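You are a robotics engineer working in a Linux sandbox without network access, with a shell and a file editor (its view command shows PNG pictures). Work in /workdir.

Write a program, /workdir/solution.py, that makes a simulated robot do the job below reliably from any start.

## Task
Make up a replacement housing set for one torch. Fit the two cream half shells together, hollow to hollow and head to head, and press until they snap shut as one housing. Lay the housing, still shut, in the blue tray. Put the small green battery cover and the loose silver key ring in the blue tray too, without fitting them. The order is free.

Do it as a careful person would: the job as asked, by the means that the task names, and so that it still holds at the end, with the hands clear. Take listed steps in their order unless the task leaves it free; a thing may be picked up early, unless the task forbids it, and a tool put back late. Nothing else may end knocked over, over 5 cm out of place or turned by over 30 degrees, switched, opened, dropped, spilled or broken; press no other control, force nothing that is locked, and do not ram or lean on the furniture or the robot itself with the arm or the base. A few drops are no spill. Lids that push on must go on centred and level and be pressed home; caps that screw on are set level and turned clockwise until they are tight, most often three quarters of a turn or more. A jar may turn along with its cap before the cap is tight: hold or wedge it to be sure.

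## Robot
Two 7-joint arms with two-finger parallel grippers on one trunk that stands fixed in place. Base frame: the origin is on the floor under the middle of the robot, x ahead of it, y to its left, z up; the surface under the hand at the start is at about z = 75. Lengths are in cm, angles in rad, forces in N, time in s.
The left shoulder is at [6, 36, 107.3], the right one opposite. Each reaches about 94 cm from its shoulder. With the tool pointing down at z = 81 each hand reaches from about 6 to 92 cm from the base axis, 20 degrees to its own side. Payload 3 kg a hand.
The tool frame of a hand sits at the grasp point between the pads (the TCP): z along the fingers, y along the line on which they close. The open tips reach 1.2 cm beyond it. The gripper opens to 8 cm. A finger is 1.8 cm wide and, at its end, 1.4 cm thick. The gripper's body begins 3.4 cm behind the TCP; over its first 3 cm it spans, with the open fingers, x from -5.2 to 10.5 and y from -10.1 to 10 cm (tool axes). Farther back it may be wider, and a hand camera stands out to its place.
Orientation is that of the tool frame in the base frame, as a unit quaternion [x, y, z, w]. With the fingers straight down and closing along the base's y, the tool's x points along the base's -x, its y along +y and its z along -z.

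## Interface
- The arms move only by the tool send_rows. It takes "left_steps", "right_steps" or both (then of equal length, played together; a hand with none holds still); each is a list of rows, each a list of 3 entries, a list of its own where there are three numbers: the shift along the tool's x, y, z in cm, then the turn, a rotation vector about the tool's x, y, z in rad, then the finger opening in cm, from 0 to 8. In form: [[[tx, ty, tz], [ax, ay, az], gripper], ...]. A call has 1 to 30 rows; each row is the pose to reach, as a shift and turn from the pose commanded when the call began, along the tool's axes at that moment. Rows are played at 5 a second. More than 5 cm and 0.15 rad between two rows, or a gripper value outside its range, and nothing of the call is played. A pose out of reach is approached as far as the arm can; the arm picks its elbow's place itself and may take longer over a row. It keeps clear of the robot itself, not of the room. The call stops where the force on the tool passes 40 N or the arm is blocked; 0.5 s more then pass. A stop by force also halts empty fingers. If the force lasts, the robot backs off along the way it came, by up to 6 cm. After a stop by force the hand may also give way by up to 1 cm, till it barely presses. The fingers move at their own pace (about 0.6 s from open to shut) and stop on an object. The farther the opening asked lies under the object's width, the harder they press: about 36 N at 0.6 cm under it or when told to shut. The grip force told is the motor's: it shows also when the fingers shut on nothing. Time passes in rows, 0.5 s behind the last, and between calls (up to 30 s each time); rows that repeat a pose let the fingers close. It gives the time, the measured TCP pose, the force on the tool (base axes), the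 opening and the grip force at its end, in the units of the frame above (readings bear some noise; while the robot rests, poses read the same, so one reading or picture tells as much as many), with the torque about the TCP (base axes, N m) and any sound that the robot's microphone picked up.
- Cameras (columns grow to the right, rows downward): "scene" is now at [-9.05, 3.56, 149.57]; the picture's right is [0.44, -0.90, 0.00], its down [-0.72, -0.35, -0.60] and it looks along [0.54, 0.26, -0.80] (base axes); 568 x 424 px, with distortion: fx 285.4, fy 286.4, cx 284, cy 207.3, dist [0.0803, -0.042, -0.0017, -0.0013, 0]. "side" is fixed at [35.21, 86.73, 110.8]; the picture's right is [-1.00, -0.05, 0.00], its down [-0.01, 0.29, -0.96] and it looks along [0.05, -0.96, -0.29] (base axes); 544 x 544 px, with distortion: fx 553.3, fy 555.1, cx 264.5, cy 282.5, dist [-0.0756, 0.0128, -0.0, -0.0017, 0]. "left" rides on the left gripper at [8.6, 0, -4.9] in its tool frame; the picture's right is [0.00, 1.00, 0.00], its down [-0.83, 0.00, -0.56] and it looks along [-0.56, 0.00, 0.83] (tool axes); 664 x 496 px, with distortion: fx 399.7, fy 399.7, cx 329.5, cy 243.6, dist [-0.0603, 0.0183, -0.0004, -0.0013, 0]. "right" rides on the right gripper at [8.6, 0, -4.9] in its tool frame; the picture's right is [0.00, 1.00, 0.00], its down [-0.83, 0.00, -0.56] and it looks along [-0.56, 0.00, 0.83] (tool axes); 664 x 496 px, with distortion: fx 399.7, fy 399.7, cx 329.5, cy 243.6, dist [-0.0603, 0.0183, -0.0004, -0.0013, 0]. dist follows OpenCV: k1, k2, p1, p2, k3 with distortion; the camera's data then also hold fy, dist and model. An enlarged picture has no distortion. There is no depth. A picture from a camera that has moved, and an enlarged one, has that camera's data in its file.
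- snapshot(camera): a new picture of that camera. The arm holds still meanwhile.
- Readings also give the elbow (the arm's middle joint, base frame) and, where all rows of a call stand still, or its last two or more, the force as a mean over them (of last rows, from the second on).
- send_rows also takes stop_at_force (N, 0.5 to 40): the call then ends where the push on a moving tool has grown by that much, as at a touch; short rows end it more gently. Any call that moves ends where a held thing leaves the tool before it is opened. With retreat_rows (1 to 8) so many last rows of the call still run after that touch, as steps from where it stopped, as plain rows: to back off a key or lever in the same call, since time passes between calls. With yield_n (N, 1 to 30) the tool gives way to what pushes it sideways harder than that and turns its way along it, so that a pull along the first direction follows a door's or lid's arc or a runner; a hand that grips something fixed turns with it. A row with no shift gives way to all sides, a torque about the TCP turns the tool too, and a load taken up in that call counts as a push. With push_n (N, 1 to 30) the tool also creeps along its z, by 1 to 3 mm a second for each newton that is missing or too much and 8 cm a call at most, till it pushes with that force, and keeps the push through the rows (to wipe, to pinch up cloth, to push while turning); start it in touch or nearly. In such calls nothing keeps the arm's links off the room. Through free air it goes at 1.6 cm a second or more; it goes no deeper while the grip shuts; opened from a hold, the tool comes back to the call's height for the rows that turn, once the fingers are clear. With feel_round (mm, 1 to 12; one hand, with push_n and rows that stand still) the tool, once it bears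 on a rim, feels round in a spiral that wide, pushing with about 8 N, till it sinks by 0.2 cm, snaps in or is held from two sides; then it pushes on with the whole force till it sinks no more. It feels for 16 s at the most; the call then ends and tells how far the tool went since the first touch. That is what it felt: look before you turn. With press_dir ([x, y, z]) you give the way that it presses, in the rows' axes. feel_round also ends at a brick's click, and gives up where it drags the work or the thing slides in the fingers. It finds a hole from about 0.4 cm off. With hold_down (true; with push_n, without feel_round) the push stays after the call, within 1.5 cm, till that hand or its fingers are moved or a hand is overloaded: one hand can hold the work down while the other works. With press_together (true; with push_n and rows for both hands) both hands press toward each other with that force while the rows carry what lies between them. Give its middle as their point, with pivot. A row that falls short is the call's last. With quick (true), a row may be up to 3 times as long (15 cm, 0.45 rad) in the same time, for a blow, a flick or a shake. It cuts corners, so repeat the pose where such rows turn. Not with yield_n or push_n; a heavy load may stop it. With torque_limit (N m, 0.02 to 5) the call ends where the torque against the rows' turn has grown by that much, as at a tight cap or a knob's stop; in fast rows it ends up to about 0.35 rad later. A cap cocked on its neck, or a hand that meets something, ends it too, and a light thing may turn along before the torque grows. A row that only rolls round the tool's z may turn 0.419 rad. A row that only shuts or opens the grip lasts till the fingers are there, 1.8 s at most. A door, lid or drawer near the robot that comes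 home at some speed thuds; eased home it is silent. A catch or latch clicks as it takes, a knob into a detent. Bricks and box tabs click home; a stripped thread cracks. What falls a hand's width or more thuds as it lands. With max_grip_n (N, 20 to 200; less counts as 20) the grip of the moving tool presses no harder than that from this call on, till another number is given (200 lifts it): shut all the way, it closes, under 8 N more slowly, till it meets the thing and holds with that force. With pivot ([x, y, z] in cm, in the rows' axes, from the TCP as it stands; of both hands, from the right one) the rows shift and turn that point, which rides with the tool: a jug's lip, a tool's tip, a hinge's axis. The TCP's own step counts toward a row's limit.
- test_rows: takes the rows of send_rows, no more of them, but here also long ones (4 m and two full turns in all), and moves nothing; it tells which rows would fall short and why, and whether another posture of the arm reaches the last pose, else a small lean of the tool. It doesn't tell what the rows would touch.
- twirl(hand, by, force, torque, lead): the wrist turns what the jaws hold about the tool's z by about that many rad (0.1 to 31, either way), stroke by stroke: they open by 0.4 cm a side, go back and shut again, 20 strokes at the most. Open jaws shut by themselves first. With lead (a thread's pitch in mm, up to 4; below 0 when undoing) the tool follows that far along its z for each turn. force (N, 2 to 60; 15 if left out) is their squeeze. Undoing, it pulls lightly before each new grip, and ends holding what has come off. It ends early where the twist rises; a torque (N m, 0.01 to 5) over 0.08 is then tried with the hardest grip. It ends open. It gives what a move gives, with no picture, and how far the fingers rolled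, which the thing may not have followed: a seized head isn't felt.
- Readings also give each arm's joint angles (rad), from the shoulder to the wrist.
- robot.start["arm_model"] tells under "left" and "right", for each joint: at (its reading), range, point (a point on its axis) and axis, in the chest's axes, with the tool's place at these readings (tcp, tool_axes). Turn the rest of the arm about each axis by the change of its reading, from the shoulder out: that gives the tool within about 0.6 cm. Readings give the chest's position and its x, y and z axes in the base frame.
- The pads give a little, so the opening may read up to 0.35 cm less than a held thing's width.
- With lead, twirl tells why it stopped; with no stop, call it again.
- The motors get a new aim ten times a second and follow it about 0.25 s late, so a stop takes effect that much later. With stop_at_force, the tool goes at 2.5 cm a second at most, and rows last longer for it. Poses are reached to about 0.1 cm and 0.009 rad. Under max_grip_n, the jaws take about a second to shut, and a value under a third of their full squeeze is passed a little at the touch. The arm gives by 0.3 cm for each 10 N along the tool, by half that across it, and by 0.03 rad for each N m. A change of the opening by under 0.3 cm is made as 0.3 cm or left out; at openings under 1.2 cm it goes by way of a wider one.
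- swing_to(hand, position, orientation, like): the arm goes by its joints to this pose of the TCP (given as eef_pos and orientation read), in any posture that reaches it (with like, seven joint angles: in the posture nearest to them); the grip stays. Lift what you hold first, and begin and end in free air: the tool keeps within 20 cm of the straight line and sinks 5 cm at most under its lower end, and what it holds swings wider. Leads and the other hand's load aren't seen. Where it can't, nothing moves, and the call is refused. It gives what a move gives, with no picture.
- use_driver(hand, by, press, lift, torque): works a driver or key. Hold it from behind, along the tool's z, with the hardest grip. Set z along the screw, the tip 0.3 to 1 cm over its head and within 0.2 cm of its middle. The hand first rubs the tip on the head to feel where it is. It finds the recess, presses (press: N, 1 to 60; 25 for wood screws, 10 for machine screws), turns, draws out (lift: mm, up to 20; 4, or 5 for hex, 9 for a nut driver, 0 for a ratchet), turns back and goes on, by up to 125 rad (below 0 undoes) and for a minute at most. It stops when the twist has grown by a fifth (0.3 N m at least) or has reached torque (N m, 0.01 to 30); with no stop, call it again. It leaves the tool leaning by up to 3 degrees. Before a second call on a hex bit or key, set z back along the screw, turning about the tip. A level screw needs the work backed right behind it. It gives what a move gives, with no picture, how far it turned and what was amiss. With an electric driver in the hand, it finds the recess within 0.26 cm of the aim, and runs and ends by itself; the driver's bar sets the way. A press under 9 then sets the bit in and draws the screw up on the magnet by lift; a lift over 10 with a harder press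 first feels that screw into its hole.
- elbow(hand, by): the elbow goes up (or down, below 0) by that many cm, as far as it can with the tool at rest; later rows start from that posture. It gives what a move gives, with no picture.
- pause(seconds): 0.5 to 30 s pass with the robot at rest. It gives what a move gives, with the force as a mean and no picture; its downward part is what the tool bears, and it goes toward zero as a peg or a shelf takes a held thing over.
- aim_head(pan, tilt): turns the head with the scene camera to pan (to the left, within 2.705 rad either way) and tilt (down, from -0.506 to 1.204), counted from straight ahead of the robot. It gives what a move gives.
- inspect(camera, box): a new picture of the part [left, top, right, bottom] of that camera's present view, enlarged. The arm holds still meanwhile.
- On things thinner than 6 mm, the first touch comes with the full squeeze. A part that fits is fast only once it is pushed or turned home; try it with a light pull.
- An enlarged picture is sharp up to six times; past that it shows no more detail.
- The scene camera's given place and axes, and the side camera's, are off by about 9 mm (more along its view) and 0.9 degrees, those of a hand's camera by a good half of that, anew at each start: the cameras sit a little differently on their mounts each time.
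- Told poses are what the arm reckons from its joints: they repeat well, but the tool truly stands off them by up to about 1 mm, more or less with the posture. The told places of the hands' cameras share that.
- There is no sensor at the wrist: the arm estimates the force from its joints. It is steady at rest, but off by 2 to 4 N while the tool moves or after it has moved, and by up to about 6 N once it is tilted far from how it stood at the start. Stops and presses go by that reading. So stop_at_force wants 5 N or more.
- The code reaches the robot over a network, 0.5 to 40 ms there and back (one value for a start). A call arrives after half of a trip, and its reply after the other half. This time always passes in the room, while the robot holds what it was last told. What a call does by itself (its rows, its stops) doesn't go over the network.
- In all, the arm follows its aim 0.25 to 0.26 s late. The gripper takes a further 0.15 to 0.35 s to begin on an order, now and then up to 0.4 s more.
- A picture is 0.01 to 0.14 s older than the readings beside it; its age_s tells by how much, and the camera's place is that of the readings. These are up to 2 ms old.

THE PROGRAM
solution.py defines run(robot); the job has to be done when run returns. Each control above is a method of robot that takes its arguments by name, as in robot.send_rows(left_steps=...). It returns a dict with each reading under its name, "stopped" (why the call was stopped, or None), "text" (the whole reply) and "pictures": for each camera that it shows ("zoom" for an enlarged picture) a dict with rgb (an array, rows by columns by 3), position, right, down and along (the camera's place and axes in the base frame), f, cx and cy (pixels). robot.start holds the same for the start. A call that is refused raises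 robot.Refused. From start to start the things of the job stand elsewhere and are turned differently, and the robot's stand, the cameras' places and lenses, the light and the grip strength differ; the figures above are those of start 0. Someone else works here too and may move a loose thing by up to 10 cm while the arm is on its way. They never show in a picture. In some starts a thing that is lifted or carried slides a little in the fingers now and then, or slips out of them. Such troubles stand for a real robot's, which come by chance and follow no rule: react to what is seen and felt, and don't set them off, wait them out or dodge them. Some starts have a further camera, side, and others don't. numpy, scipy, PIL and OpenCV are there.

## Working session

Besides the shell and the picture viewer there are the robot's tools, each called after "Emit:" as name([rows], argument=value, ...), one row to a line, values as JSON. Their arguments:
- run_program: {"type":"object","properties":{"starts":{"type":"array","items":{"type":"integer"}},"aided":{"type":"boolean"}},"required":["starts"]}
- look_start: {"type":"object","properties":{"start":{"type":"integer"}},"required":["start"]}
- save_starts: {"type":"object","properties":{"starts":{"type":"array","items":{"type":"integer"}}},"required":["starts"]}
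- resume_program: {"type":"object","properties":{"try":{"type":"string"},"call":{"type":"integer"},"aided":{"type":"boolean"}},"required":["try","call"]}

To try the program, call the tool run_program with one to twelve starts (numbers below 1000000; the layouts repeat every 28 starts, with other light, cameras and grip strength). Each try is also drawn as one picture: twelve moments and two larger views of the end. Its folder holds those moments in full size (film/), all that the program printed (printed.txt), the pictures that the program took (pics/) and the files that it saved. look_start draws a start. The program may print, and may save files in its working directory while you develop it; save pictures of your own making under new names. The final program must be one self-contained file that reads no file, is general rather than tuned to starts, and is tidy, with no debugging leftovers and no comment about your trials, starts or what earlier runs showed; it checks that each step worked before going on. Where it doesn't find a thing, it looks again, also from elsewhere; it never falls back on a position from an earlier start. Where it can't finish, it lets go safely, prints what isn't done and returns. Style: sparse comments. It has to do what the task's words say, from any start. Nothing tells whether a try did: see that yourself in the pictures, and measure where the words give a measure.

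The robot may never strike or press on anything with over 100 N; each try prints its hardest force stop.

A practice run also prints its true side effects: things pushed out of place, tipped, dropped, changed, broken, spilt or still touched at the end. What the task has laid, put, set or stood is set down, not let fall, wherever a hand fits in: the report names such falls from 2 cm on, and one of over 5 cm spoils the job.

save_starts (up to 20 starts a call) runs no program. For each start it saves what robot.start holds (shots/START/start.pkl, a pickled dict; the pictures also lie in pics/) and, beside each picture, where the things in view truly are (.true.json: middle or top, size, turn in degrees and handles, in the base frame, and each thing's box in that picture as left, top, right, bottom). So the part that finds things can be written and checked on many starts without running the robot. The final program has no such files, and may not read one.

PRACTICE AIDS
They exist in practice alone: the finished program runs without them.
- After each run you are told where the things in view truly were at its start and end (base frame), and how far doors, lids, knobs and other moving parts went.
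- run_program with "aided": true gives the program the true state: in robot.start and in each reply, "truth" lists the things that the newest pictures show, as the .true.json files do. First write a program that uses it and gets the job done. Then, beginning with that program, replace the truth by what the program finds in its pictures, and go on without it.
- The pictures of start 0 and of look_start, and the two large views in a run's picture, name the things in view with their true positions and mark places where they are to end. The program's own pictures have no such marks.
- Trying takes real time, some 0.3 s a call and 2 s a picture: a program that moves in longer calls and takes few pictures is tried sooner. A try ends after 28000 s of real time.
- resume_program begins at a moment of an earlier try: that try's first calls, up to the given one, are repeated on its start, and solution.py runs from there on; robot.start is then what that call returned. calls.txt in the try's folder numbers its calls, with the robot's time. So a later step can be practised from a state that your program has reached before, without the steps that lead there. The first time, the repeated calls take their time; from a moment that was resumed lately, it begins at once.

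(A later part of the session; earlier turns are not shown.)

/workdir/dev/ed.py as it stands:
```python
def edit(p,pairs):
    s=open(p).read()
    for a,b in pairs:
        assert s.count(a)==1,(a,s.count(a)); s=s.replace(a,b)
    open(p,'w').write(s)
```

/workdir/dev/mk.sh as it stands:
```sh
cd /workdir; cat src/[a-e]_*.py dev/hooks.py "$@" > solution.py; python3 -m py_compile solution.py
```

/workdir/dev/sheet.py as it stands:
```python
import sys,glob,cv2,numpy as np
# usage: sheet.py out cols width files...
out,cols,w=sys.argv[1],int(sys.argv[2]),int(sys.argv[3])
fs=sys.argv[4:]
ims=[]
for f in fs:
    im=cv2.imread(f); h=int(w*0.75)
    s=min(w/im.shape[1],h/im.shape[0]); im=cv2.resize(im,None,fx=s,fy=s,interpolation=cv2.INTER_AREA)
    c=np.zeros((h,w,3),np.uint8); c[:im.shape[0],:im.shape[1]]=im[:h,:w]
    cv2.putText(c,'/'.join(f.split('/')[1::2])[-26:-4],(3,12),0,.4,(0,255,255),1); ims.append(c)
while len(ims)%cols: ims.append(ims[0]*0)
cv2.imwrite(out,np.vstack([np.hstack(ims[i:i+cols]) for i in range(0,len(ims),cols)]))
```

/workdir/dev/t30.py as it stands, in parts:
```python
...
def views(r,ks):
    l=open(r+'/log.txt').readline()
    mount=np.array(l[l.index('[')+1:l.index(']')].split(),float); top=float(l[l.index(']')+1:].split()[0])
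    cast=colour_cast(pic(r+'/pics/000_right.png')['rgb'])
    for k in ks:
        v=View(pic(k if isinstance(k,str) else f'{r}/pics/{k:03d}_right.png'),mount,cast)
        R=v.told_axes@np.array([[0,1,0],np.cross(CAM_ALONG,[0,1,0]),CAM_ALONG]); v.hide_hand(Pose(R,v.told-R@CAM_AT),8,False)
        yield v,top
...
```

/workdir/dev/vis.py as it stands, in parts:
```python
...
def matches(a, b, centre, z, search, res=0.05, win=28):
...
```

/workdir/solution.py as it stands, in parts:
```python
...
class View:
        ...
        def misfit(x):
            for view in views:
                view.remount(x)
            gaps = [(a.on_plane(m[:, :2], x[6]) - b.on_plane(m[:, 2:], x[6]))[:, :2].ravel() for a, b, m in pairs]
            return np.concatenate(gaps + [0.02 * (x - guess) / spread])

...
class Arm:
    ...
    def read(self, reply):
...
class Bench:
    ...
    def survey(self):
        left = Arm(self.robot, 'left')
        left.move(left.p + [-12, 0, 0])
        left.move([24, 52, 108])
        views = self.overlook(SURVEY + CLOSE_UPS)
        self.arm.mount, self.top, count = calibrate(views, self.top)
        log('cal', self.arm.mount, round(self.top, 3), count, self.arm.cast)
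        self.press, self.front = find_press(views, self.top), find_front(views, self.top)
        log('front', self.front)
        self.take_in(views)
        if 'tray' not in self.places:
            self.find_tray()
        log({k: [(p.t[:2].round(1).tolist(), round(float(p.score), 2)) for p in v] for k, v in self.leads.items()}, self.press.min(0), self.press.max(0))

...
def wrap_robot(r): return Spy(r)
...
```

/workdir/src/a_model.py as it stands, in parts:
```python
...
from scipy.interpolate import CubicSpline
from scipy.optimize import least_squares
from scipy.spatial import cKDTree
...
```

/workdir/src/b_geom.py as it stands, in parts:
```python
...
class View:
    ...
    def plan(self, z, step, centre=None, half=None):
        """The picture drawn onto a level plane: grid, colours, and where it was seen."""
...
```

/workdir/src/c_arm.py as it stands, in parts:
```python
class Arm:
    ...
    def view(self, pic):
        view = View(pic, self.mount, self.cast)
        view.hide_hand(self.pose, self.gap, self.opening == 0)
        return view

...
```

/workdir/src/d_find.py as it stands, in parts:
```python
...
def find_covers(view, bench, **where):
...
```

```bash
cd /workdir; cat src/b_geom.py
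```

```text
def turn(axes, angles):
    return Rot.from_euler(axes, angles).as_matrix()


def hand_down(yaw, lean=0.0):
    """Fingers down; at yaw 0 the camera is on the robot's side, and a lean lifts the camera."""
    return turn('z', yaw) @ np.diag([-1.0, 1.0, -1.0]) @ turn('y', lean)


def heading(v):
    return np.arctan2(v[1], v[0])


def along(yaw):
    return np.array([np.cos(yaw), np.sin(yaw), 0.0])


def wrap(a):
    return (a + np.pi) % (2 * np.pi) - np.pi


def at_height(p, z):
    return np.array([p[0], p[1], z], float)


def flat_distance(a, b):
    return np.linalg.norm(np.asarray(a)[..., :2] - np.asarray(b)[..., :2], axis=-1)


def box_distance(points, half, middle=(0, 0)):
    outside = abs(points[..., :2] - middle) - half
    return np.linalg.norm(np.maximum(outside, 0), axis=-1) + np.minimum(outside.max(-1), 0)


def angle_between(a, b):
    return Rot.from_matrix(a.T @ b).magnitude()


def colour_cast(rgb):
    """The camera's gain in each colour, from the dark film of the bench."""
    pixels = rgb.reshape(-1, 3) + 0.5
    low, high = np.percentile(pixels[:, 1], [15, 45])
    dark = pixels[(pixels[:, 1] >= low) & (pixels[:, 1] <= high)]
    return np.clip(np.median(dark / dark[:, 1:2], axis=0) / BENCH_HUE, 0.88, 1.12)


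class View:
    """A picture with its camera; mount is the camera's shift and turn from its told place."""

    def __init__(self, pic, mount, cast):
        rgb = np.float32(pic['rgb'])
        self.rgb = np.minimum(rgb / np.where(rgb > 250, 1, cast), 255).astype(np.float32)
        self.told = np.array(pic['position'], float)
        u, _, vt = np.linalg.svd(np.array([pic['right'], pic['down'], pic['along']], float).T)
        self.told_axes = u @ vt
        self.K = np.array([[pic['f'], 0, pic['cx']], [0, pic.get('fy', pic['f']), pic['cy']], [0, 0, 1.0]])
        self.dist = np.array(pic.get('dist', np.zeros(5)), float)
        self.clear = np.ones(self.rgb.shape[:2], np.uint8)
        self.remount(mount)

    def remount(self, mount):
        self.c = self.told + self.told_axes @ mount[:3]
        self.R = self.told_axes @ Rot.from_rotvec(mount[3:6]).as_matrix()

    def project(self, points):
        q = (np.asarray(points, float) - self.c) @ self.R
        z = np.maximum(q[..., 2], 1e-3)
        x, y = q[..., 0] / z, q[..., 1] / z
        k1, k2, p1, p2, k3 = self.dist
        r2 = np.minimum(x * x + y * y, 2.0)
        g = 1 + r2 * (k1 + r2 * (k2 + r2 * k3))
        u = x * g + 2 * p1 * x * y + p2 * (r2 + 2 * x * x)
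        v = y * g + p1 * (r2 + 2 * y * y) + 2 * p2 * x * y
        return np.stack([self.K[0, 0] * u + self.K[0, 2], self.K[1, 1] * v + self.K[1, 2]], -1)

    def on_plane(self, uv, z):
        uv = np.asarray(uv, float).reshape(-1, 1, 2)
        n = cv2.undistortPointsIter(uv, self.K, self.dist, None, None, (3, 20, 1e-6)).reshape(-1, 2)
        d = np.c_[n, np.ones(len(n))] @ self.R.T
        return self.c + d * ((z - self.c[2]) / np.minimum(d[:, 2], -1e-3))[:, None]

    def scale(self, point):
        return self.K[0, 0] / np.linalg.norm(point - self.c)

    def inside(self, uv, margin=2):
        h, w = self.rgb.shape[:2]
        return ((uv > margin) & (uv < [w - 1 - margin, h - 1 - margin])).all(-1)

    def sample(self, points, image):
        uv = self.project(points).astype(np.float32)
        return cv2.remap(image, uv[..., 0], uv[..., 1], cv2.INTER_LINEAR), self.inside(uv)

    def hide_hand(self, hand, gap, loaded):
        inner, wide = (0, 2.0) if loaded else (gap / 2 - 0.25, 1.3)
        tip = 2.8 if loaded else 1.5
        profile = [(inner, tip), (gap / 2 + 1.7, 1.5), (gap / 2 + 2.9, -2.0), (gap / 2 + 2.9, -3.4), (inner, -3.4)]
        for side in (-1, 1):
            corners = hand.place([(x, side * y, z) for x in (-wide, wide) for y, z in profile])
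            cv2.fillConvexPoly(self.clear, cv2.convexHull(self.project(corners).astype(np.int32)), 0)

    def plan(self, z, step, centre=None, half=None):
        """The picture drawn onto a level plane: grid, colours, and where it was seen."""
        if centre is None:
            centre = self.on_plane(self.K[:2, 2], z)[0]
            half = min(0.9 * np.linalg.norm(centre - self.c), 40)
        grid = plane_grid(centre, half, step, z)
        blur = 0.4 * step * self.scale(at_height(centre, z))
        rgb, seen = self.sample(grid, cv2.GaussianBlur(self.rgb, (0, 0), blur))
        steep = flat_distance(grid, self.c) < 1.8 * (self.c[2] - z)
        return grid, rgb, seen & steep & (self.sample(grid, self.clear)[0] > 0)


def plane_grid(centre, half, step, z):
    a = np.arange(-half, half + step / 2, step)
    x, y = np.meshgrid(centre[0] + a, centre[1] + a, indexing='ij')
    return np.dstack([x, y, np.full_like(x, z)])


def disc(radius):
    return cv2.getStructuringElement(cv2.MORPH_ELLIPSE, (2 * int(round(radius)) + 1,) * 2)


def grow(mask, radius):
    return cv2.dilate(mask.astype(np.uint8), disc(radius)) > 0


def bench_print(view):
    """The bench's lettering, free of gloss, and a mask of what is not bench."""
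    r, g, b = cv2.split(view.rgb)
    other = (view.rgb.min(2) > 150) | (g > 175) | (g - r > 22) | (b - r > 50) | (r - g > 90) | (view.clear == 0)
    return r - b, grow(other, 3).astype(np.float32)


def match_print(a, b, centre, z, search, step=0.07, win=20):
    grid = plane_grid(centre, 18, step, z)
    maps = []
    for view in (a, b):
        ink, other = bench_print(view)
        image, seen = view.sample(grid, ink)
        image = cv2.GaussianBlur(image, (0, 0), 1.0)
        near = np.linalg.norm(grid - view.c, axis=2) < 45
        maps.append((image - cv2.GaussianBlur(image, (0, 0), 7), seen & near & (view.sample(grid, other)[0] < 0.01)))
    (first, free_a), (second, free_b) = maps
    s = int(search / step)
    e = win + s + 1
    usable = np.zeros(first.shape, np.uint8)
    usable[e:-e, e:-e] = cv2.erode((free_a & free_b).astype(np.uint8), np.ones((2 * win + 1,) * 2))[e:-e, e:-e]
    corners = cv2.goodFeaturesToTrack(first, 80, 0.05, 16, mask=usable, blockSize=15)
    found = []
    for x, y in [] if corners is None else corners.reshape(-1, 2).astype(int):
        m = cv2.matchTemplate(second[y - win - s:y + win + s + 1, x - win - s:x + win + s + 1],
                              first[y - win:y + win + 1, x - win:x + win + 1], cv2.TM_CCOEFF_NORMED)
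        _, top, _, (i, j) = cv2.minMaxLoc(m)
        if top < 0.8 or not (0 < i < 2 * s and 0 < j < 2 * s):
            continue
        n = m[j - 1:j + 2, i - 1:i + 2].astype(float)
        mixed = (n[2, 2] + n[0, 0] - n[2, 0] - n[0, 2]) / 4
        bend = np.array([[n[2, 1] - 2 * top + n[0, 1], mixed], [mixed, n[1, 2] - 2 * top + n[1, 0]]])
        d = -np.linalg.pinv(bend) @ [(n[2, 1] - n[0, 1]) / 2, (n[1, 2] - n[1, 0]) / 2]
        if abs(d).max() < 1:
            shift = step * np.array([j - s + d[0], i - s + d[1], 0])
            found.append(np.r_[a.project(grid[y, x]), b.project(grid[y, x] + shift)])
    return np.array(found).reshape(-1, 4)


def calibrate(views, bench):
    """The mount and bench height at which all views of the lettering agree, and the number of matches."""
    guess = np.r_[np.zeros(6), bench]
    spread = np.array([0.5, 0.5, 0.5, 0.01, 0.01, 0.01, 0.3])
    x, count = guess, 0
    for search in (1.8, 0.35):
        for view in views:
            view.remount(x)
        spots = [view.on_plane(view.K[:2, 2] - [0, 30], x[6])[0] for view in views]
        pairs = [(views[i], views[j], match_print(views[i], views[j], (spots[i] + spots[j]) / 2, x[6], search))
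                 for i, j in itertools.combinations(range(len(views)), 2) if flat_distance(spots[i], spots[j]) < 24]
        pairs = [pair for pair in pairs if len(pair[2]) > 3]

        def misfit(x):
            for view in views:
                view.remount(x)
            gaps = [(a.on_plane(m[:, :2], x[6]) - b.on_plane(m[:, 2:], x[6]))[:, :2].ravel() for a, b, m in pairs]
            return np.concatenate(gaps + [0.02 * (x - guess) / spread])

        x = least_squares(misfit, x, loss='soft_l1', f_scale=0.02, x_scale=spread).x
        count = np.sum(abs(misfit(x)[:-7]) < 0.05) // 2
    return x[:6], x[6], count


def silhouette(view, mesh, count=240):
    """Vertices on the outline of a mesh in a view, with the outward normals in the picture."""
    uv = view.project(mesh)
    flat = uv.reshape(-1, 2)
    q = (uv - flat.min(0)) * 300 / np.ptp(flat, axis=0).max() + 10
    mask = np.zeros((320, 320), np.uint8)
    c = (q[::2, ::2] * 16).round().astype(np.int32)
    for quad in np.stack([c[:-1, :-1], c[1:, :-1], c[1:, 1:], c[:-1, 1:]], 2).reshape(-1, 4, 2):
        cv2.fillConvexPoly(mask, quad, 255, 8, 4)
    border = max(cv2.findContours(mask, cv2.RETR_EXTERNAL, cv2.CHAIN_APPROX_NONE)[0], key=len)[:, 0].astype(float)
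    tangent = sum(np.roll(border, -d, 0) - np.roll(border, d, 0) for d in (2, 3, 4, 5))
    normal = np.c_[-tangent[:, 1], tangent[:, 0]] / (np.linalg.norm(tangent, axis=1)[:, None] + 1e-9)
    pick = np.linspace(0, len(border) - 1, count).astype(int)
    border, normal, q = border[pick], normal[pick], q.reshape(-1, 2)
    distance, near = cKDTree(q).query(border, 12)
    outward = np.einsum('ijk,ik->ij', q[near] - border[:, None], normal)
    best = np.arange(count), (outward - 0.02 * distance ** 2).argmax(1)
    keep = (distance[best] < 4) & (outward[best] > -1.5)
    index, first = np.unique(near[best][keep], return_index=True)
    return index, normal[keep][first]


def rim(view, mesh):
    """As silhouette, for the rim of a shell that lies hollow up."""
    ids = np.arange(mesh[..., 0].size).reshape(mesh.shape[:2])[:-2]
    index = np.r_[ids[::-1, 0], ids[:, -1]]
    uv = view.project(mesh.reshape(-1, 3)[index])
    tangent = np.gradient(uv, axis=0)
    normal = np.c_[-tangent[:, 1], tangent[:, 0]] / (np.linalg.norm(tangent, axis=1)[:, None] + 1e-9)
    return index, normal * np.sign(np.sum(normal * (uv - uv.mean(0))))


def walls(view, mesh):
    """As silhouette, for a box given by the points along its foot and along its top."""
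    foot, top = mesh
    run = np.roll(top, -1, 0) - np.roll(top, 1, 0)
    outward = np.cross(run / np.linalg.norm(run, axis=1)[:, None], UP)
    index = np.arange(len(top)) + len(top) * (np.sum((view.c - top) * np.cross(run, top - foot), 1) < 0)
    points = mesh.reshape(-1, 3)[index]
    uv = view.project(points)
    tangent = view.project(points + 0.01 * run) - uv
    normal = np.c_[-tangent[:, 1], tangent[:, 0]] / (np.linalg.norm(tangent, axis=1)[:, None] + 1e-9)
    return index, normal * np.sign(np.sum(normal * (view.project(points + 0.01 * outward) - uv), 1))[:, None]


def find_edges(image, uv, normal, reach):
    """Offset along each normal to the image's steepest fall, and the height of that fall."""
    s = np.arange(-int(reach) - 3, int(reach) + 4)
    lines = (uv[:, None] + s[None, :, None] * normal[:, None]).astype(np.float32)
    values = cv2.remap(image, lines[..., 0], lines[..., 1], cv2.INTER_LINEAR, borderMode=cv2.BORDER_REPLICATE)
    fall, s = values[:, :-2] - values[:, 2:], s[1:-1]
    i, j = np.arange(len(fall)), (fall * np.exp(-0.5 * (s / (1.2 * reach)) ** 2))[:, 1:-1].argmax(1) + 1
    a, b, c = fall[i, j - 1], fall[i, j], fall[i, j + 1]
    return s[j] + np.clip(0.5 * (a - c) / np.minimum(a - 2 * b + c, -1e-3), -1, 1), b


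class Pose:
    def __init__(self, R, t, score=0.0):
        self.R, self.t, self.score = R, np.array(t, float), score

    def place(self, points):
        return np.asarray(points, float) @ self.R.T + self.t

    def local(self, points):
        return (np.asarray(points, float) - self.t) @ self.R

    def __matmul__(self, other):
        return Pose(self.R @ other.R, self.place(other.t), other.score)

    def inverse(self):
        return Pose(self.R.T, -self.R.T @ self.t)


def fit_pose(view, mesh, guess, spread, edge=silhouette, hidden=None, tint=CREAM, reaches=FINE):
    """Draws the mesh's outline onto the pictures' edges; the score is the share of it that fits.

    spread: how far the guess may be off in x, y, z, roll, pitch and yaw.
    """
    R, t, score = guess.R, guess.t, 0.0
    image = cv2.GaussianBlur(view.rgb @ np.float32(tint), (0, 0), 1.0)
    plain = away_from_notches(mesh).ravel()
    stiffness = np.diag((0.05 / np.array(spread, float)) ** 2)
    for reach in reaches:
        world = mesh @ R.T + t
        index, normal = edge(view, world)
        points = world.reshape(-1, 3)[index]
        clear, inside = view.sample(points[None], view.clear)
        use = plain[index] & inside[0] & (clear[0] > 0)
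        if hidden is not None:
            use &= ~hidden(points)
        if use.sum() < 20:
            return Pose(R, t)
        points, normal, scale = points[use], normal[use], view.scale(t)
        uv = view.project(points)
        e, strength = find_edges(image, uv, normal, max(reach * scale, 1.5))
        slope = np.stack([((view.project(points + 0.01 * a) - uv) * normal).sum(1) for a in np.eye(3)], 1)
        slope, e = slope / (0.01 * scale), e / scale
        level = turn('z', heading(R[:, 0]))
        J = np.c_[slope, np.cross(points - t, slope) @ level]
        drift = np.r_[t - guess.t, Rot.from_matrix(R @ guess.R.T).as_rotvec() @ level]
        x = np.zeros(6)
        for _ in range(5):
            w = np.clip(strength / 12, 0, 1) / (1 + ((e - J @ x) / (reach / 3)) ** 2)
            x = np.linalg.solve(J.T @ (J * w[:, None]) + stiffness, J.T @ (w * e) - stiffness @ drift)
        t, R = t + x[:3], Rot.from_rotvec(level @ x[3:]).as_matrix() @ R
        score = np.mean((abs(e - J @ x) < 0.6 * reach) & (strength > 5))
    return Pose(R, t, score)
```

```bash
cd /workdir; cat src/d_find.py; cat dev/hooks.py; cat dev/s10.py
```

```text
def peaks(score, least, apart):
    top = (score > least) & (score >= cv2.dilate(score, disc(apart)))
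    found = []
    for cell in sorted(zip(*np.nonzero(top)), key=lambda cell: -score[cell]):
        if all(np.hypot(cell[0] - i, cell[1] - j) > apart for i, j in found):
            found.append(cell)
    return found


def match_shape(grid, member, outlines, band, turns, least):
    """Poses at which a shape is filled with member and the band around it is free of it."""
    step = grid[1, 0, 0] - grid[0, 0, 0]
    n = int((np.linalg.norm(outlines[0][:, :2], axis=1).max() + band) / step) + 1
    scores = []
    for R in turns:
        shape = np.zeros((2 * n + 1,) * 2, np.uint8)
        corners = [(((o @ R.T)[:, 1::-1] / step + n) * 16).astype(np.int32) for o in outlines]
        inside = cv2.fillPoly(shape, corners, 1, shift=4) > 0
        around = grow(inside, band / step) & ~inside
        kernel = inside / inside.sum() - around / around.sum()
        scores.append(cv2.filter2D(np.float32(member), -1, kernel, borderType=cv2.BORDER_CONSTANT))
    scores = np.array(scores)
    best = scores.max(0)
    return [Pose(turns[scores[:, i, j].argmax()], grid[i, j], best[i, j]) for i, j in peaks(best, least, 2.0 / step)]


def find_shells(view, bench, degrees=range(0, 360, 10)):
    """Cream half shells or housings; the white torches have the same shape but no cream in their shading."""
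    grid, rgb, seen = view.plan(bench + 0.7, 0.2)
    r, g, b = cv2.split(rgb)
    white = np.where(seen, rgb.min(2), 0)
    lit = (white - cv2.morphologyEx(white, cv2.MORPH_OPEN, disc(10)) > 30) & (g > 150)
    cream = (g > 110) & (b < 0.88 * g)
    member = seen & (r > 0.92 * g) & (r < 1.16 * g) & (b < 1.08 * g) & (lit | cream)
    turns = [turn('ZX', [yaw, roll]) for yaw in np.radians(degrees) for roll in (0, np.pi)]
    found = match_shape(grid, member, [SHELL_OUTLINE, HANDLE_HOLE], 0.4, turns, 0.42)
    for pose in found:
        body = member & (box_distance(pose.local(grid), (3.1, 1.5)) < 0)
        pose.score -= 8 * max(np.percentile((b / (g + 1))[body], 12) - 0.85, 0)
    return [pose for pose in found if pose.score > 0.42]


def find_covers(view, bench, **where):
    step = 0.04 if where else 0.12
    grid, rgb, seen = view.plan(bench + 0.3, step, **where)
    r, g, b = cv2.split(rgb)
    green = seen & (g > 80) & np.where(g > 245, r < 0.9 * g, (r < 0.8 * g) & (b < 0.88 * g))
    count, labels, stats, _ = cv2.connectedComponentsWithStats(green.astype(np.uint8))
    found = []
    for k in 1 + np.flatnonzero(stats[1:, cv2.CC_STAT_AREA] * step ** 2 > 1.5):
        points = grid[labels == k]
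        spread, axes = np.linalg.eigh(np.cov(points[:, :2].T))
        width, length = np.sqrt(12 * spread)
        if 2.8 < length < 4.3 and 0.5 < width < 2.0 and len(points) * step ** 2 > 0.88 * length * width:
            found.append(Pose(turn('z', heading(axes[:, 1])), at_height(points.mean(0), bench), 1 - abs(length - 3.5)))
    return found


def find_rings(view, bench, **where):
    """Silver rings, each with its y along the line on which its chain is least in the way."""
    step = 0.04 if where else 0.09
    grid, rgb, seen = view.plan(bench + 0.15, step, **where)
    white = cv2.GaussianBlur(np.where(seen, rgb.min(2), 0), (0, 0), 0.06 / step)
    padded, n = np.pad(white, 50), len(white)

    def at(radius, a):
        i, j = np.round(50 + radius / step * along(a)[:2]).astype(int)
        return padded[i:i + n, j:j + n]

    ridges = [at(RING_RADIUS, a) - np.maximum(at(RING_RADIUS - 0.36, a), at(RING_RADIUS + 0.36, a))
              for a in np.arange(24) * np.pi / 12]
    score = sum(np.clip(ridge / 30, -0.5, 1) for ridge in ridges) / 24
    thin = cv2.morphologyEx(white, cv2.MORPH_TOPHAT, disc(0.35 / step))
    r, g, b = cv2.split(rgb)
    metal = np.maximum(thin - 25, 0) * ((b > 0.85 * g) & (r > 0.62 * b))
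    found = []
    for cell in peaks(score, 0.45, 1.5 / step):
        near = flat_distance(grid, grid[cell])
        centre = np.average(grid[near < 0.25], axis=0, weights=np.maximum(score[near < 0.25] - 0.7 * score[cell], 0))
        beside = (near > 1.55) & (near < 3.6)
        yaw = min(np.arange(18) * np.pi / 18,
                  key=lambda a: metal[beside] @ np.exp(-((grid[beside] - centre) @ along(a) / 1.3) ** 2))
        found.append(Pose(turn('z', yaw), at_height(centre, bench), score[cell]))
    return found


def white_bodies(view, ring, shells):
    """Square millimetres round a ring that look like a white torch, and the share of them in view."""
    grid, rgb, seen = view.plan(ring.t[2] + 1.0, 0.1, ring.t, 8)
    r, g, b = cv2.split(rgb)
    bulk = cv2.morphologyEx(np.where(seen, rgb.min(2), 0), cv2.MORPH_OPEN, disc(7))
    marks = (bulk > 110) & (bulk - cv2.erode(np.where(seen, bulk, 255), disc(3)) > 50)
    if not shells:
        cream = np.uint8((g > 130) & (b < 0.85 * g) & (r < 1.16 * g))
        marks &= ~grow(cv2.morphologyEx(cream, cv2.MORPH_OPEN, disc(2)), 12)
    marks = grow(marks, 3)
    for shell in shells:
        marks &= flat_distance(grid, shell.t) > 4.4
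    near = flat_distance(grid, ring.t) < 5.4
    return marks[near], seen[near].mean()


def fit_tray(view, guess):
    return fit_pose(view, TRAY, guess, [3, 3, 0.01, 0.001, 0.001, 0.3], walls, tint=BLUE, reaches=(1.5, 1, 0.6, 0.4))


def blue(rgb):
    r, g, b = cv2.split(rgb)
    return (b > 1.2 * g) & (b > r + 45)


def tray_stands(view, tray, contents):
    """Whether a view, however little it shows of the tray, agrees with the tray's pose."""
    grid, rgb, seen = view.plan(tray.t[2] + TRAY_HEIGHT, 0.25)
    down = (grid - view.c) * TRAY_HEIGHT / (view.c[2] - grid[..., 2:])
    outside = np.min([box_distance(tray.local(grid + s * down), TRAY_OUTSIDE) for s in (0, 0.5, 1)], axis=0)
    bare = (rgb[..., 2] - rgb[..., 0] < 0.3 * rgb[..., 2]) & (rgb[..., 1] < 125)
    for thing in contents:
        bare &= flat_distance(grid + 0.7 * down, thing.t) > 4.5
    wrong = seen & np.where(outside < 0, bare, blue(rgb)) & (abs(outside) > 0.6)
    return cv2.erode(wrong.astype(np.uint8), disc(1)).sum() < 20


def find_trays(view, bench):
    grid, rgb, seen = view.plan(bench + TRAY_HEIGHT, 0.4)
    turns = turn('z', np.arange(24)[:, None] * np.pi / 24)
    found = match_shape(grid, seen * (blue(rgb) - 0.4), [box_outline(TRAY_OUTSIDE)], 1.5, turns, 0.5)
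    trays = [fit_tray(view, Pose(pose.R, at_height(pose.t, bench))) for pose in found[:1]]
    return [Pose(tray.R, tray.t, tray.score * found[0].score) for tray in trays if tray.score > 0.6]


def find_press(views, bench):
    """Points along the edge of the largest teal patch."""
    grid = plane_grid((65, 0), 50, 0.5, bench + 2)
    teal = np.zeros(grid.shape[:2], np.uint8)
    for view in views:
        _, rgb, seen = view.plan(bench + 2, 0.5, (65, 0), 50)
        r, g, b = cv2.split(rgb)
        here = seen & (g > 1.2 * r + 6) & (b > 0.97 * g) & (b < 1.28 * g) & (g < 150)
        teal |= cv2.morphologyEx(here.astype(np.uint8), cv2.MORPH_OPEN, disc(2))
    patches = cv2.findContours(teal, cv2.RETR_EXTERNAL, cv2.CHAIN_APPROX_NONE)[0]
    j, i = max(patches, key=cv2.contourArea, default=np.zeros((0, 1, 2), int))[::2, 0].T
    return grid[i, j]


def find_front(views, bench):
    """The x of the bench's near edge, where its lettering begins."""
    ink, count = 0, 0
    for view in views:
        grid, rgb, seen = view.plan(bench, 0.2, (40, -17), 26)
        letters = rgb[..., 0] - rgb[..., 2]
        letters = abs(letters - cv2.blur(letters, (9, 1)))
        seen = cv2.erode(seen.astype(np.uint8), disc(5))
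        ink, count = ink + (np.minimum(letters, 10) * seen).sum(1), count + seen.sum(1)
    share = ink / np.maximum(count, 1)
    return grid[np.argmin(np.cumsum(share - 0.5 * np.median(share[len(share) // 2:]))), 0, 0]


def fit_dome(view, guess, reaches=FINE):
    return fit_pose(view, UPPER, guess, [1, 1, 0.02, 0.002, 0.002, 0.3], reaches=reaches)


def fit_cup(view, mesh, guess):
    """A half that lies hollow up shows either its rim or, where that is lit, its outer wall."""
    fits = [fit_pose(view, mesh, guess, [1, 1, 0.03, 0.01, 0.005, 0.3], edge, tint=tint, reaches=COARSE)
            for edge, tint in ((rim, BRIGHT), (silhouette, CREAM))]
    return max(fits, key=lambda fit: fit.score)


def fit_housing(view, guess, floor):
    """The pose of the shut housing, however it has rolled."""
    best = Pose(guess.R, guess.t)
    for roll, flip in itertools.product((-0.3, 3.4, 0.6, 2.5, -1.4, 1.6), (0, np.pi)):
        start = Pose(turn('ZX', [heading(guess.R[:, 0]) + flip, roll]), at_height(guess.t, floor + 1.25))
        fit = fit_pose(view, HOUSING, start, [1, 1, 0.08, 0.3, 0.05, 0.3], reaches=COARSE)
        best = max(best, fit, key=lambda pose: pose.score)
        if best.score > 0.85:
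            break
    return best


def looks_hollow(view, pose):
    """A hollow shows a bright rim round a shaded inside; a dome is darkest at its edge."""
    edge = SHELL_OUTLINE[::2] * [1, 1, 0]
    inward = np.maximum(edge, -1.7) * [1, 0, 0] + [0, -0.15, 0] - edge
    inward /= np.linalg.norm(inward, axis=1)[:, None]
    outer, inner = view.sample(pose.place([edge + 0.1 * inward, edge + 0.4 * inward]), view.rgb[..., 2].copy())[0]
    return np.median(outer - inner) > 6


def resting_fits(view, guess, floor):
    level, spot = turn('z', heading(guess.R[:, 0])), at_height(guess.t, floor)
    mirror = np.outer([1, -1, 1], [1, 1, -1])
    yield 'upper', False, fit_dome(view, Pose(level, spot), COARSE)
    for cup in turn('YX', CUP_RESTS):
        yield 'lower', True, fit_cup(view, LOWER, Pose(level @ cup, spot + CUP_HEIGHT * UP))
        yield 'upper', True, fit_cup(view, UPPER, Pose(level @ (cup * mirror), spot + CUP_HEIGHT * UP))


def propped_fits(view, guess, floor):
    """Fits for an upper half that sits loosely on the lower one, or lies on or across something."""
    pair = fit_housing(view, guess, floor)
    if pair.R[2, 2] > 0.5:
        yield 'upper', False, Pose(pair.R, pair.t, pair.score - 0.08)
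    across = [pose for a in range(0, 360, 30) for pose in find_shells(view, floor + 0.8, range(a, a + 30, 10))[:1]]
    for pose in [guess] + sorted(across, key=lambda pose: -pose.score)[:6]:
        yaw = heading(pose.R[:, 0])
        for aside, roll, height in PROPS:
            start = Pose(turn('ZX', [yaw, roll]), at_height(pose.t + aside * along(yaw + np.pi / 2), floor + height))
            fit = fit_pose(view, UPPER, start, [1, 1, 0.4, 0.3, 0.2, 0.3], reaches=COARSE)
            yield 'upper', fit.R[2, 2] < 0, Pose(fit.R, fit.t, fit.score - 0.15)


def fit_shell(view, guess, floor):
    """Tells which half lies at a place, and gives its pose."""
    best = None, Pose(guess.R, guess.t, 0.55)
    for fits, good in ((resting_fits, 0.9), (propped_fits, 0.8)):
        for name, hollow, fit in fits(view, guess, floor) if best[1].score < good else ():
            log('    ', name, hollow, looks_hollow(view, fit), round(float(fit.score), 2))
            if fit.score > best[1].score and hollow == looks_hollow(view, fit):
                best = name, fit
            if best[1].score > good:
                break
    return best

import pickle, time
np.set_printoptions(suppress=True, precision=3, linewidth=200)
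def truth(r, name):
    for t in r.get('truth', []):
        if t['name'] == name and 'centre' in t: return t
class Spy:
    def __init__(s, robot): s.r = robot; s.start = robot.start; s.Refused = robot.Refused; s.truth = {}; s.n = -1; s.note(robot.start)
    def note(s, r):
        s.n += 1
        if 'right_eef_pos' in r:
            with open('trace.txt', 'a') as f: print(s.n, r['time'], np.array(r['right_eef_pos']).round(1), np.array(r['right_joint angles']).round(2), r['right_finger_gap'], np.array(r['right_force']), *[l[:110] for l in r['text'].splitlines() if not l.startswith(('left','right_','chest','head ','time','right joints'))], file=f)
        for t in r.get('truth', []):
            if 'centre' in t: s.truth[t['name']] = t
        return r
    def __getattr__(s, n):
        return lambda **k: s.note(getattr(s.r, n)(**k))
def eul(R): return Rot.from_matrix(R).as_euler('ZYX', degrees=True).round(1)
NAMES = {'upper': 'mating upper half', 'lower': 'lower shell', 'housing': 'lower shell', 'cover': 'battery cover', 'ring': 'key ring', 'tray': 'blue parts tray'}
def wrap_robot(r): return Spy(r)
def log(*a):
    with open('log.txt', 'a') as f: print(*a, file=f)
def spy(job, n):
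    t = job.robot.truth.get(NAMES[n]); return t and (t['centre'], t['yaw'], t['tilt'])
def say(job, tag, goal):
    a = job.arm
    log('  ', tag, (a.p - goal.t).round(2), a.force, a.gap, a.heard, (a.stopped or '')[30:70])

def drop(job, name, where, yaw=0, h=0):
    arm = job.arm; job.look_into_tray(); t = job.places['tray']
    if isinstance(where[0], str): where = t.local(job.places[where[0]].place([*where[1], 0]))[:2]
    log('=====', name, where, yaw, job.robot.n)
    try:
        thing = job.locate(name); c = job.choose_grip(name, thing, GRIPS[name])
        if not c: return log('SKIP')
        job.pick(name, thing, *c)
        z = job.top + job.load.hang + TRAY_HEIGHT + 0.6 + h
        job.rise(z)
        p = at_height(t.place([*where, 0]), z)
        R = max((hand_down(heading(t.R[:, 0]) + yaw + k) for k in (0, np.pi)), key=lambda R: job.merit(Pose(R, p)))
        job.travel(p, R)
        job.places[name] = arm.pose @ job.load.held
        arm.jaws(6, 5); job.load = None
    except Trouble as e:
        log('SCRAMBLE TROUBLE', e)
    job.let_go(); job.laid.discard(name)
    job.tray_home = job.places['tray'].t
    job.persist(name)
    arm.look(); log('END', name in job.laid, job.robot.n, spy(job, name), t.local(np.array(spy(job, name)[0])), spy(job, 'tray'))

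def run(robot):
    job = Job(wrap_robot(robot)); job.survey(); job.tray_home = job.places['tray'].t
    t = job.places['tray']
    s = np.sign(t.local(np.array([6, -36, 75.]))[:2])
    for a in [('cover', s * (0, 10.4), 0), ('cover', s * (8.5, 0), 1.57), ('ring', s * (2, 11.2), 0, 2.8), ('cover', s * (2, 10.2), 0.1), ('ring', s * (9.2, 3), 0.5, 2.8),
              ('cover', s * (8.3, 3), 1.5), ('housing', s * (9.3, 0), 1.57), ('housing', s * (0, 11.2), 1.57)]:
        job.failures.clear(); drop(job, *a)
    log(job.seen_in_tray())
```

```bash
cd /workdir; grep -n -B8 -A8 "not seen where" runs/041_start5/log.txt | cut -c1-220 | head -60; ls runs/041_start5/pics | wc -l
```

```text
1-cal [-0.153  0.196 -0.46  -0.     0.003  0.   ] 75.028 755 [0.996 1.    0.984]
2-front 30.99999999999994
3-{'tray': [([50.0, 16.8], 0.85)], 'shell': [([42.7, -36.3], 0.82), ([52.7, -2.9], 0.8)], 'cover': [([60.9, -8.7], 0.99)], 'ring': [([64.2, -20.1], 1.0), ([76.8, -42.6], 0.38)]} [62.    15.    77.028] [93.5   30.5   77.0
4-tray seen [49.921 16.785 75.03 ] [41. -0. -0.] ([49.9, 16.7, 77.0], 41.0, 0)
5-===== cover [ -0.  -10.4] 0 20
6:SCRAMBLE TROUBLE the cover is not seen where it lay
7:TROUBLE the cover is not seen where it lay 35 [ 54.51 -12.54  79.46]
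8-pick cover [ 54.489 -12.597  75.028] [119.8   0.    0. ] 0 0 ([54.4, -12.6, 75.2], 119.0, 0)
9- touch [ 0.001 -0.023 -0.048] [1.2 0.9 1.8]
10- grip [ 0.001 -0.003 -0.048] [-0.4  0.4  7.3] 1.12 47
11-tray [49.921 16.785 75.03 ] [-0. -1.  0.] 4.9 ([49.9, 16.7, 77.0], 41.0, 0)
12- down 0.0 [ 1.4 -0.9  1.9] 1.12
13-END True 56 ([50.7, 16.2, 75.6], 40.0, 0) [ 0.205 -0.953  0.57 ] ([49.8, 16.8, 77.0], 41.0, 0)
14-tray seen [49.846 16.893 75.015] [41.1 -0.  -0. ] ([49.8, 16.8, 77.0], 41.0, 0)
15-===== cover [-8.5 -0. ] 1.57 59
216
```

```bash
cd /workdir; sed -n 20,48p runs/041_start5/trace.txt | cut -c1-160; ls runs/041_start5/pics | head -50 | tr '\n' ' '; cat dev/t30.py | head -40
```

```text
31 56.4 [ 54.7 -11.8  87.8] [ 0.37  0.37  0.15  2.07 -0.34  0.94 -0.57] 8.0 [1.5 0.9 2.4]
33 58.5 [ 54.4 -12.4  83.3] [ 0.1   0.4   0.34  2.26 -0.26  0.52 -1.44] 2.79 [ 1.4 -0.1  1.5]
34 60.0 [ 54.5 -12.5  79.5] [ 0.13  0.49  0.29  2.24 -0.32  0.44 -1.4 ] 2.79 [0.8 0.  1.7]
36 61.4 [ 54.5 -12.6  79.5] [ 0.13  0.49  0.29  2.24 -0.32  0.44 -1.4 ] 3.5 [0.8 0.1 1.7]
37 62.5 [ 54.5 -12.5  85. ] [ 0.08  0.36  0.36  2.26 -0.24  0.55 -1.45] 3.5 [ 1.8 -0.6  1.1]
38 64.4 [ 54.5 -12.5  85. ] [ 0.08  0.36  0.36  2.26 -0.24  0.55 -1.45] 8.0 [ 1.2 -0.2  1.6]
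39 66.1 [ 54.2 -11.9  87.9] [ 0.29  0.3   0.23  2.23 -0.58  0.7  -1.11] 8.0 [1.5 0.3 1. ]
41 67.8 [ 54.4 -12.5  83.3] [ 0.08  0.4   0.35  2.26 -0.27  0.52 -1.46] 2.76 [1.3 0.  1.2]
42 69.3 [ 54.4 -12.5  79.4] [ 0.15  0.49  0.27  2.24 -0.31  0.44 -1.42] 2.76 [ 0.6 -0.1  1. ]
44 71.0 [ 54.5 -12.6  76.8] [ 0.17  0.56  0.24  2.22 -0.34  0.4  -1.4 ] 2.76 [2.2 0.1 1.8]
45 73.6 [ 54.5 -12.6  76.2] [ 0.18  0.57  0.24  2.21 -0.35  0.39 -1.4 ] 2.76 [1.2 0.9 1.8] stopped in row 10 (right hand): the force on the tool changed by as m
46 74.5 [ 54.5 -12.6  76.2] [ 0.18  0.57  0.24  2.21 -0.35  0.39 -1.4 ] 2.76 [0.9 0.6 4.2]
47 77.4 [ 54.5 -12.6  76.2] [ 0.17  0.57  0.24  2.21 -0.34  0.39 -1.4 ] 1.12 [-0.4  0.4  7.3]
48 79.3 [ 54.5 -12.6  77.5] [ 0.16  0.54  0.26  2.22 -0.33  0.41 -1.41] 1.12 [ 2.2 -0.5  1.8]
49 81.1 [ 54.5 -12.6  80.9] [ 0.12  0.46  0.3   2.24 -0.29  0.47 -1.44] 1.12 [1.8 1.4 0.7]
50 84.4 [50.7 16.1 80.7] [ 0.8   0.77  0.07  1.63 -0.08  0.74  0.2 ] 1.12 [ 0.6 -1.1  1.5]
52 86.6 [50.8 16.  77.1] [ 0.8   0.84  0.07  1.61 -0.09  0.69  0.2 ] 1.12 [ 1.9 -0.2  1.7]
53 88.7 [50.7 16.1 76.6] [ 0.8   0.86  0.07  1.6  -0.09  0.69  0.2 ] 1.12 [ 1.4 -0.9  1.9] stopped in row 8 (right hand): the force on the tool changed by as mu
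54 90.6 [50.7 16.1 76.6] [ 0.8   0.85  0.07  1.6  -0.09  0.69  0.2 ] 1.83 [ 1.6 -0.5  1.6]
55 92.3 [50.7 16.  81.6] [ 0.79  0.75  0.08  1.64 -0.08  0.76  0.2 ] 1.83 [ 0.8 -0.3  1. ]
57 93.9 [50.7 16.  84. ] [ 0.78  0.71  0.09  1.65 -0.08  0.79  0.19] 8.0 [ 1.9 -0.2  1. ]
58 98.0 [50.1 16.6 90.8] [ 0.72  0.65  0.26  1.58 -0.53  1.04 -1.12] 8.0 [0.6 0.9 1. ]
60 101.5 [50.2 15.7 87.9] [ 0.33  0.64  0.56  1.88 -0.74  0.5  -2.48] 8.0 [1.  0.8 1.8]
62 106.7 [50.8 16.2 84.1] [ 0.75  0.73  0.14  1.6  -0.12  0.85 -0.14] 2.7 [1.  0.1 0.8]
63 107.8 [50.8 16.2 83.7] [ 0.8   0.72  0.07  1.64 -0.07  0.78  0.2 ] 2.7 [ 2.2 -0.3  1.6]
64 109.3 [50.7 16.2 79.8] [ 0.8   0.79  0.07  1.63 -0.07  0.72  0.2 ] 2.7 [0.8 0.5 1. ]
66 111.1 [50.7 16.2 77.1] [ 0.8   0.85  0.07  1.6  -0.07  0.7   0.2 ] 2.7 [1.5 0.1 1.4]
67 112.0 [50.7 16.2 77.2] [ 0.81  0.84  0.06  1.6  -0.08  0.7   0.2 ] 2.7 [ 1.5 -0.1  1.9]
68 112.9 [50.7 16.3 77.1] [ 0.81  0.85  0.06  1.61 -0.08  0.69  0.2 ] 2.7 [1.5 0.2 1.8]
000_left.json 000_left.png 000_right.json 000_right.png 000_scene.json 000_scene.png 000_side.json 000_side.png 005_right.json 005_right.png 007_right.json 007_right.png 010_right.json 010_right.png 012_right.json 012_right.png 014_right.json 014_right.png 017_right.json 017_right.png 019_right.json 019_right.png 022_right.json 022_right.png 025_right.json 025_right.png 027_right.json 027_right.png 031_zoom.json 031_zoom.png 037_right.json 037_right.png 039_right.json 039_right.png 043_zoom.json 043_zoom.png 049_right.json 049_right.png 052_zoom.json 052_zoom.png 063_right.json 063_right.png 069_right.json 069_right.png 073_right.json 073_right.png 075_right.json 075_right.png 080_zoom.json 080_zoom.png import sys,glob,json,re,numpy as np,cv2
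sys.path.insert(0,'.')
import solution as S
from solution import *
from dev.t24 import pic
S.log=lambda *a: None
def views(r,ks):
    l=open(r+'/log.txt').readline()
    mount=np.array(l[l.index('[')+1:l.index(']')].split(),float); top=float(l[l.index(']')+1:].split()[0])
    cast=colour_cast(pic(r+'/pics/000_right.png')['rgb'])
    for k in ks:
        v=View(pic(k if isinstance(k,str) else f'{r}/pics/{k:03d}_right.png'),mount,cast)
        R=v.told_axes@np.array([[0,1,0],np.cross(CAM_ALONG,[0,1,0]),CAM_ALONG]); v.hide_hand(Pose(R,v.told-R@CAM_AT),8,False)
        yield v,top
if __name__=='__main__':
    for v,top in views('runs/037_start7',(130,142,156,166,176,199)): print([(round(np.degrees(heading(p.R[:,0]))),round(float(p.score),2)) for p in find_rings(v,top)],end=' ')
    print()
    for r in sorted(glob.glob('runs/036_*')):
        L=open(r+'/log.txt').read().splitlines(); t=[x for x in L if x.startswith('tray')][-1]
        for v,top in views(r,sorted(glob.glob(r+'/pics/*_right.png'))[-1:]): print(r[5:],[(p.t[:2].round(1).tolist(),round(np.degrees(heading(p.R[:,0]))),round(float(p.score),2)) for p in find_trays(v,top)],t[t.index('(['):])
```

```bash
cd /workdir; python3 dev/sheet.py dev/m.png 3 440 runs/041_start5/pics/031_zoom.png runs/041_start5/pics/043_zoom.png runs/041_start5/pics/052_zoom.png; cat dev/t24.py | head -12
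```

```text
import numpy as np, sys, json, glob, cv2, time
sys.path.insert(0,'.')
import solution as S
from solution import *
from multiprocessing import Pool
S.log=lambda *a: None
def pic(f):
    d=json.load(open(f[:-4]+'.json')); d['rgb']=cv2.imread(f)[...,::-1]; return d
def one(a):
    r,f,z=a
    l=open(r+'/log.txt').readline()
    mount=np.array(l[l.index('[')+1:l.index(']')].split(),float); top=float(l[l.index(']')+1:].split()[0])
```

View /workdir/dev/m.png

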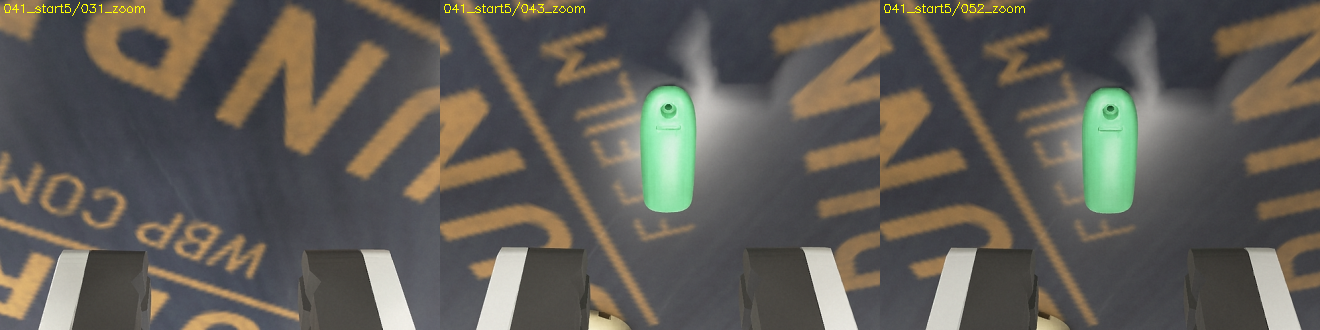

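```bash
cd /workdir; cat > dev/t31.py <<'E'
from dev.t30 import *
for v,top in views('runs/041_start5',['runs/041_start5/pics/043_zoom.png','runs/041_start5/pics/052_zoom.png']):
    v.clear[:]=1
    grid,rgb,seen=v.plan(top+0.3,0.04,centre=np.array([54.4,-12.6,75]),half=4)
    r,g,b=cv2.split(rgb)
    green = seen & (g > 80) & np.where(g > 245, r < 0.9 * g, (r < 0.8 * g) & (b < 0.88 * g))
    print(rgb[100,85:116:3].round())
    cv2.imwrite('dev/m.png',cv2.resize(np.hstack([rgb[...,::-1].astype(np.uint8),np.dstack([green*255]*3).astype(np.uint8)]),None,fx=2,fy=2))
    print(find_covers(v,top,centre=np.array([54.4,-12.6,75]),half=4))
E
python3 -m dev.t31
```

```text
[[152. 236. 185.]
 [165. 240. 194.]
 [181. 240. 204.]
 [194. 239. 213.]
 [206. 240. 221.]
 [209. 241. 223.]
 [205. 239. 219.]
 [199. 240. 215.]
 [189. 239. 207.]
 [177. 239. 199.]
 [159. 235. 187.]]
[]
[[131. 220. 165.]
 [140. 222. 171.]
 [153. 226. 179.]
 [170. 230. 190.]
 [182. 232. 198.]
 [183. 231. 199.]
 [182. 232. 198.]
 [176. 230. 194.]
 [163. 226. 184.]
 [146. 220. 172.]
 [130. 213. 158.]]
[<solution.Pose object at 0x7fb3a2a2d450>]
```

View /workdir/dev/m.png

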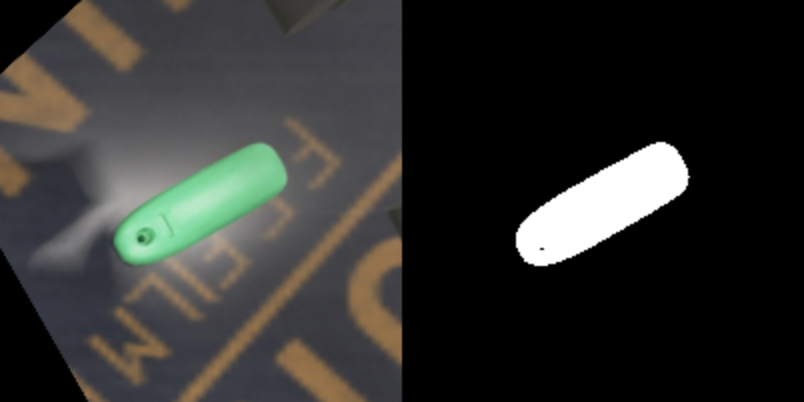

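```bash
cd /workdir; cat > dev/t32.py <<'E'
from dev.t30 import *
from multiprocessing import Pool
from scipy.ndimage import binary_fill_holes
def fc(view, bench, fill):
    step = 0.12
    grid, rgb, seen = view.plan(bench + 0.3, step)
    r, g, b = cv2.split(rgb)
    green = seen & (g > 80) & np.where(g > 245, r < 0.9 * g, (r < 0.8 * g) & (b < 0.88 * g))
    if fill: green = binary_fill_holes(green)
    count, labels, stats, _ = cv2.connectedComponentsWithStats(green.astype(np.uint8))
    found = []
    for k in 1 + np.flatnonzero(stats[1:, cv2.CC_STAT_AREA] * step ** 2 > 1.5):
        points = grid[labels == k]
        spread, axes = np.linalg.eigh(np.cov(points[:, :2].T))
        width, length = np.sqrt(12 * spread)
        if 2.8 < length < 4.3 and 0.5 < width < 2.0 and len(points) * step ** 2 > 0.88 * length * width:
            found.append((points.mean(0)[:2].round(1).tolist(), round(length,2), round(width,2)))
    return found
def one(r):
    out=[]
    try:
        fs=sorted(glob.glob(r+'/pics/*_right.png'))[1:]
        for f,(v,top) in zip(fs,views(r,fs)):
            a,b=fc(v,top,0),fc(v,top,1)
            if len(a)!=len(b): out.append((f,a,b))
    except Exception as e: return [(r,'err',str(e)[:40])]
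    return out
if __name__=='__main__':
    rs=sorted(glob.glob('runs/03[0-6]_*'))
    print(len(rs))
    with Pool() as p:
        for o in p.map(one,rs):
            for x in o: print(*x)
E
nproc; time python3 -m dev.t32 | head -40
```

```text
2
37
real	0m54.008s
user	1m21.232s
sys	0m7.533s
```

```bash
cd /workdir; python3 - <<'E'
from dev.ed import edit
edit('src/a_model.py',[("from scipy.optimize","from scipy.ndimage import binary_fill_holes\nfrom scipy.optimize")])
edit('src/d_find.py',[("cv2.connectedComponentsWithStats(green.astype(np.uint8))","cv2.connectedComponentsWithStats(np.uint8(binary_fill_holes(green)))")])
E
cat > dev/final.py <<'E'
import glob, re
s = ''.join(open(f).read() for f in sorted(glob.glob('src/[a-e]_*.py')))
s = ''.join(l for l in s.splitlines(True) if not re.match(r'\s*(log|say)\(', l))
for old, new in [('wrap_robot(robot)', 'robot'),
                 ('self.arm.mount, self.top, count =', 'self.arm.mount, self.top ='),
                 ('    x, count = guess, 0\n', '    x = guess\n'),
                 ('        count = np.sum(abs(misfit(x)[:-7]) < 0.05) // 2\n', ''),
                 ('return x[:6], x[6], count', 'return x[:6], x[6]'),
                 (' agree, and the number of matches."""', ' agree."""')]:
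    assert s.count(old) == 1, old
    s = s.replace(old, new)
s = re.sub(r'\n+(\n(def|class) )', r'\n\n\1', s)
open('solution.py', 'w').write(s)
E
sh dev/mk.sh; tail -3 solution.py
```

```text
def say(job, tag, goal):
    a = job.arm
    log('  ', tag, (a.p - goal.t).round(2), a.force, a.gap, a.heard, (a.stopped or '')[30:70])
```

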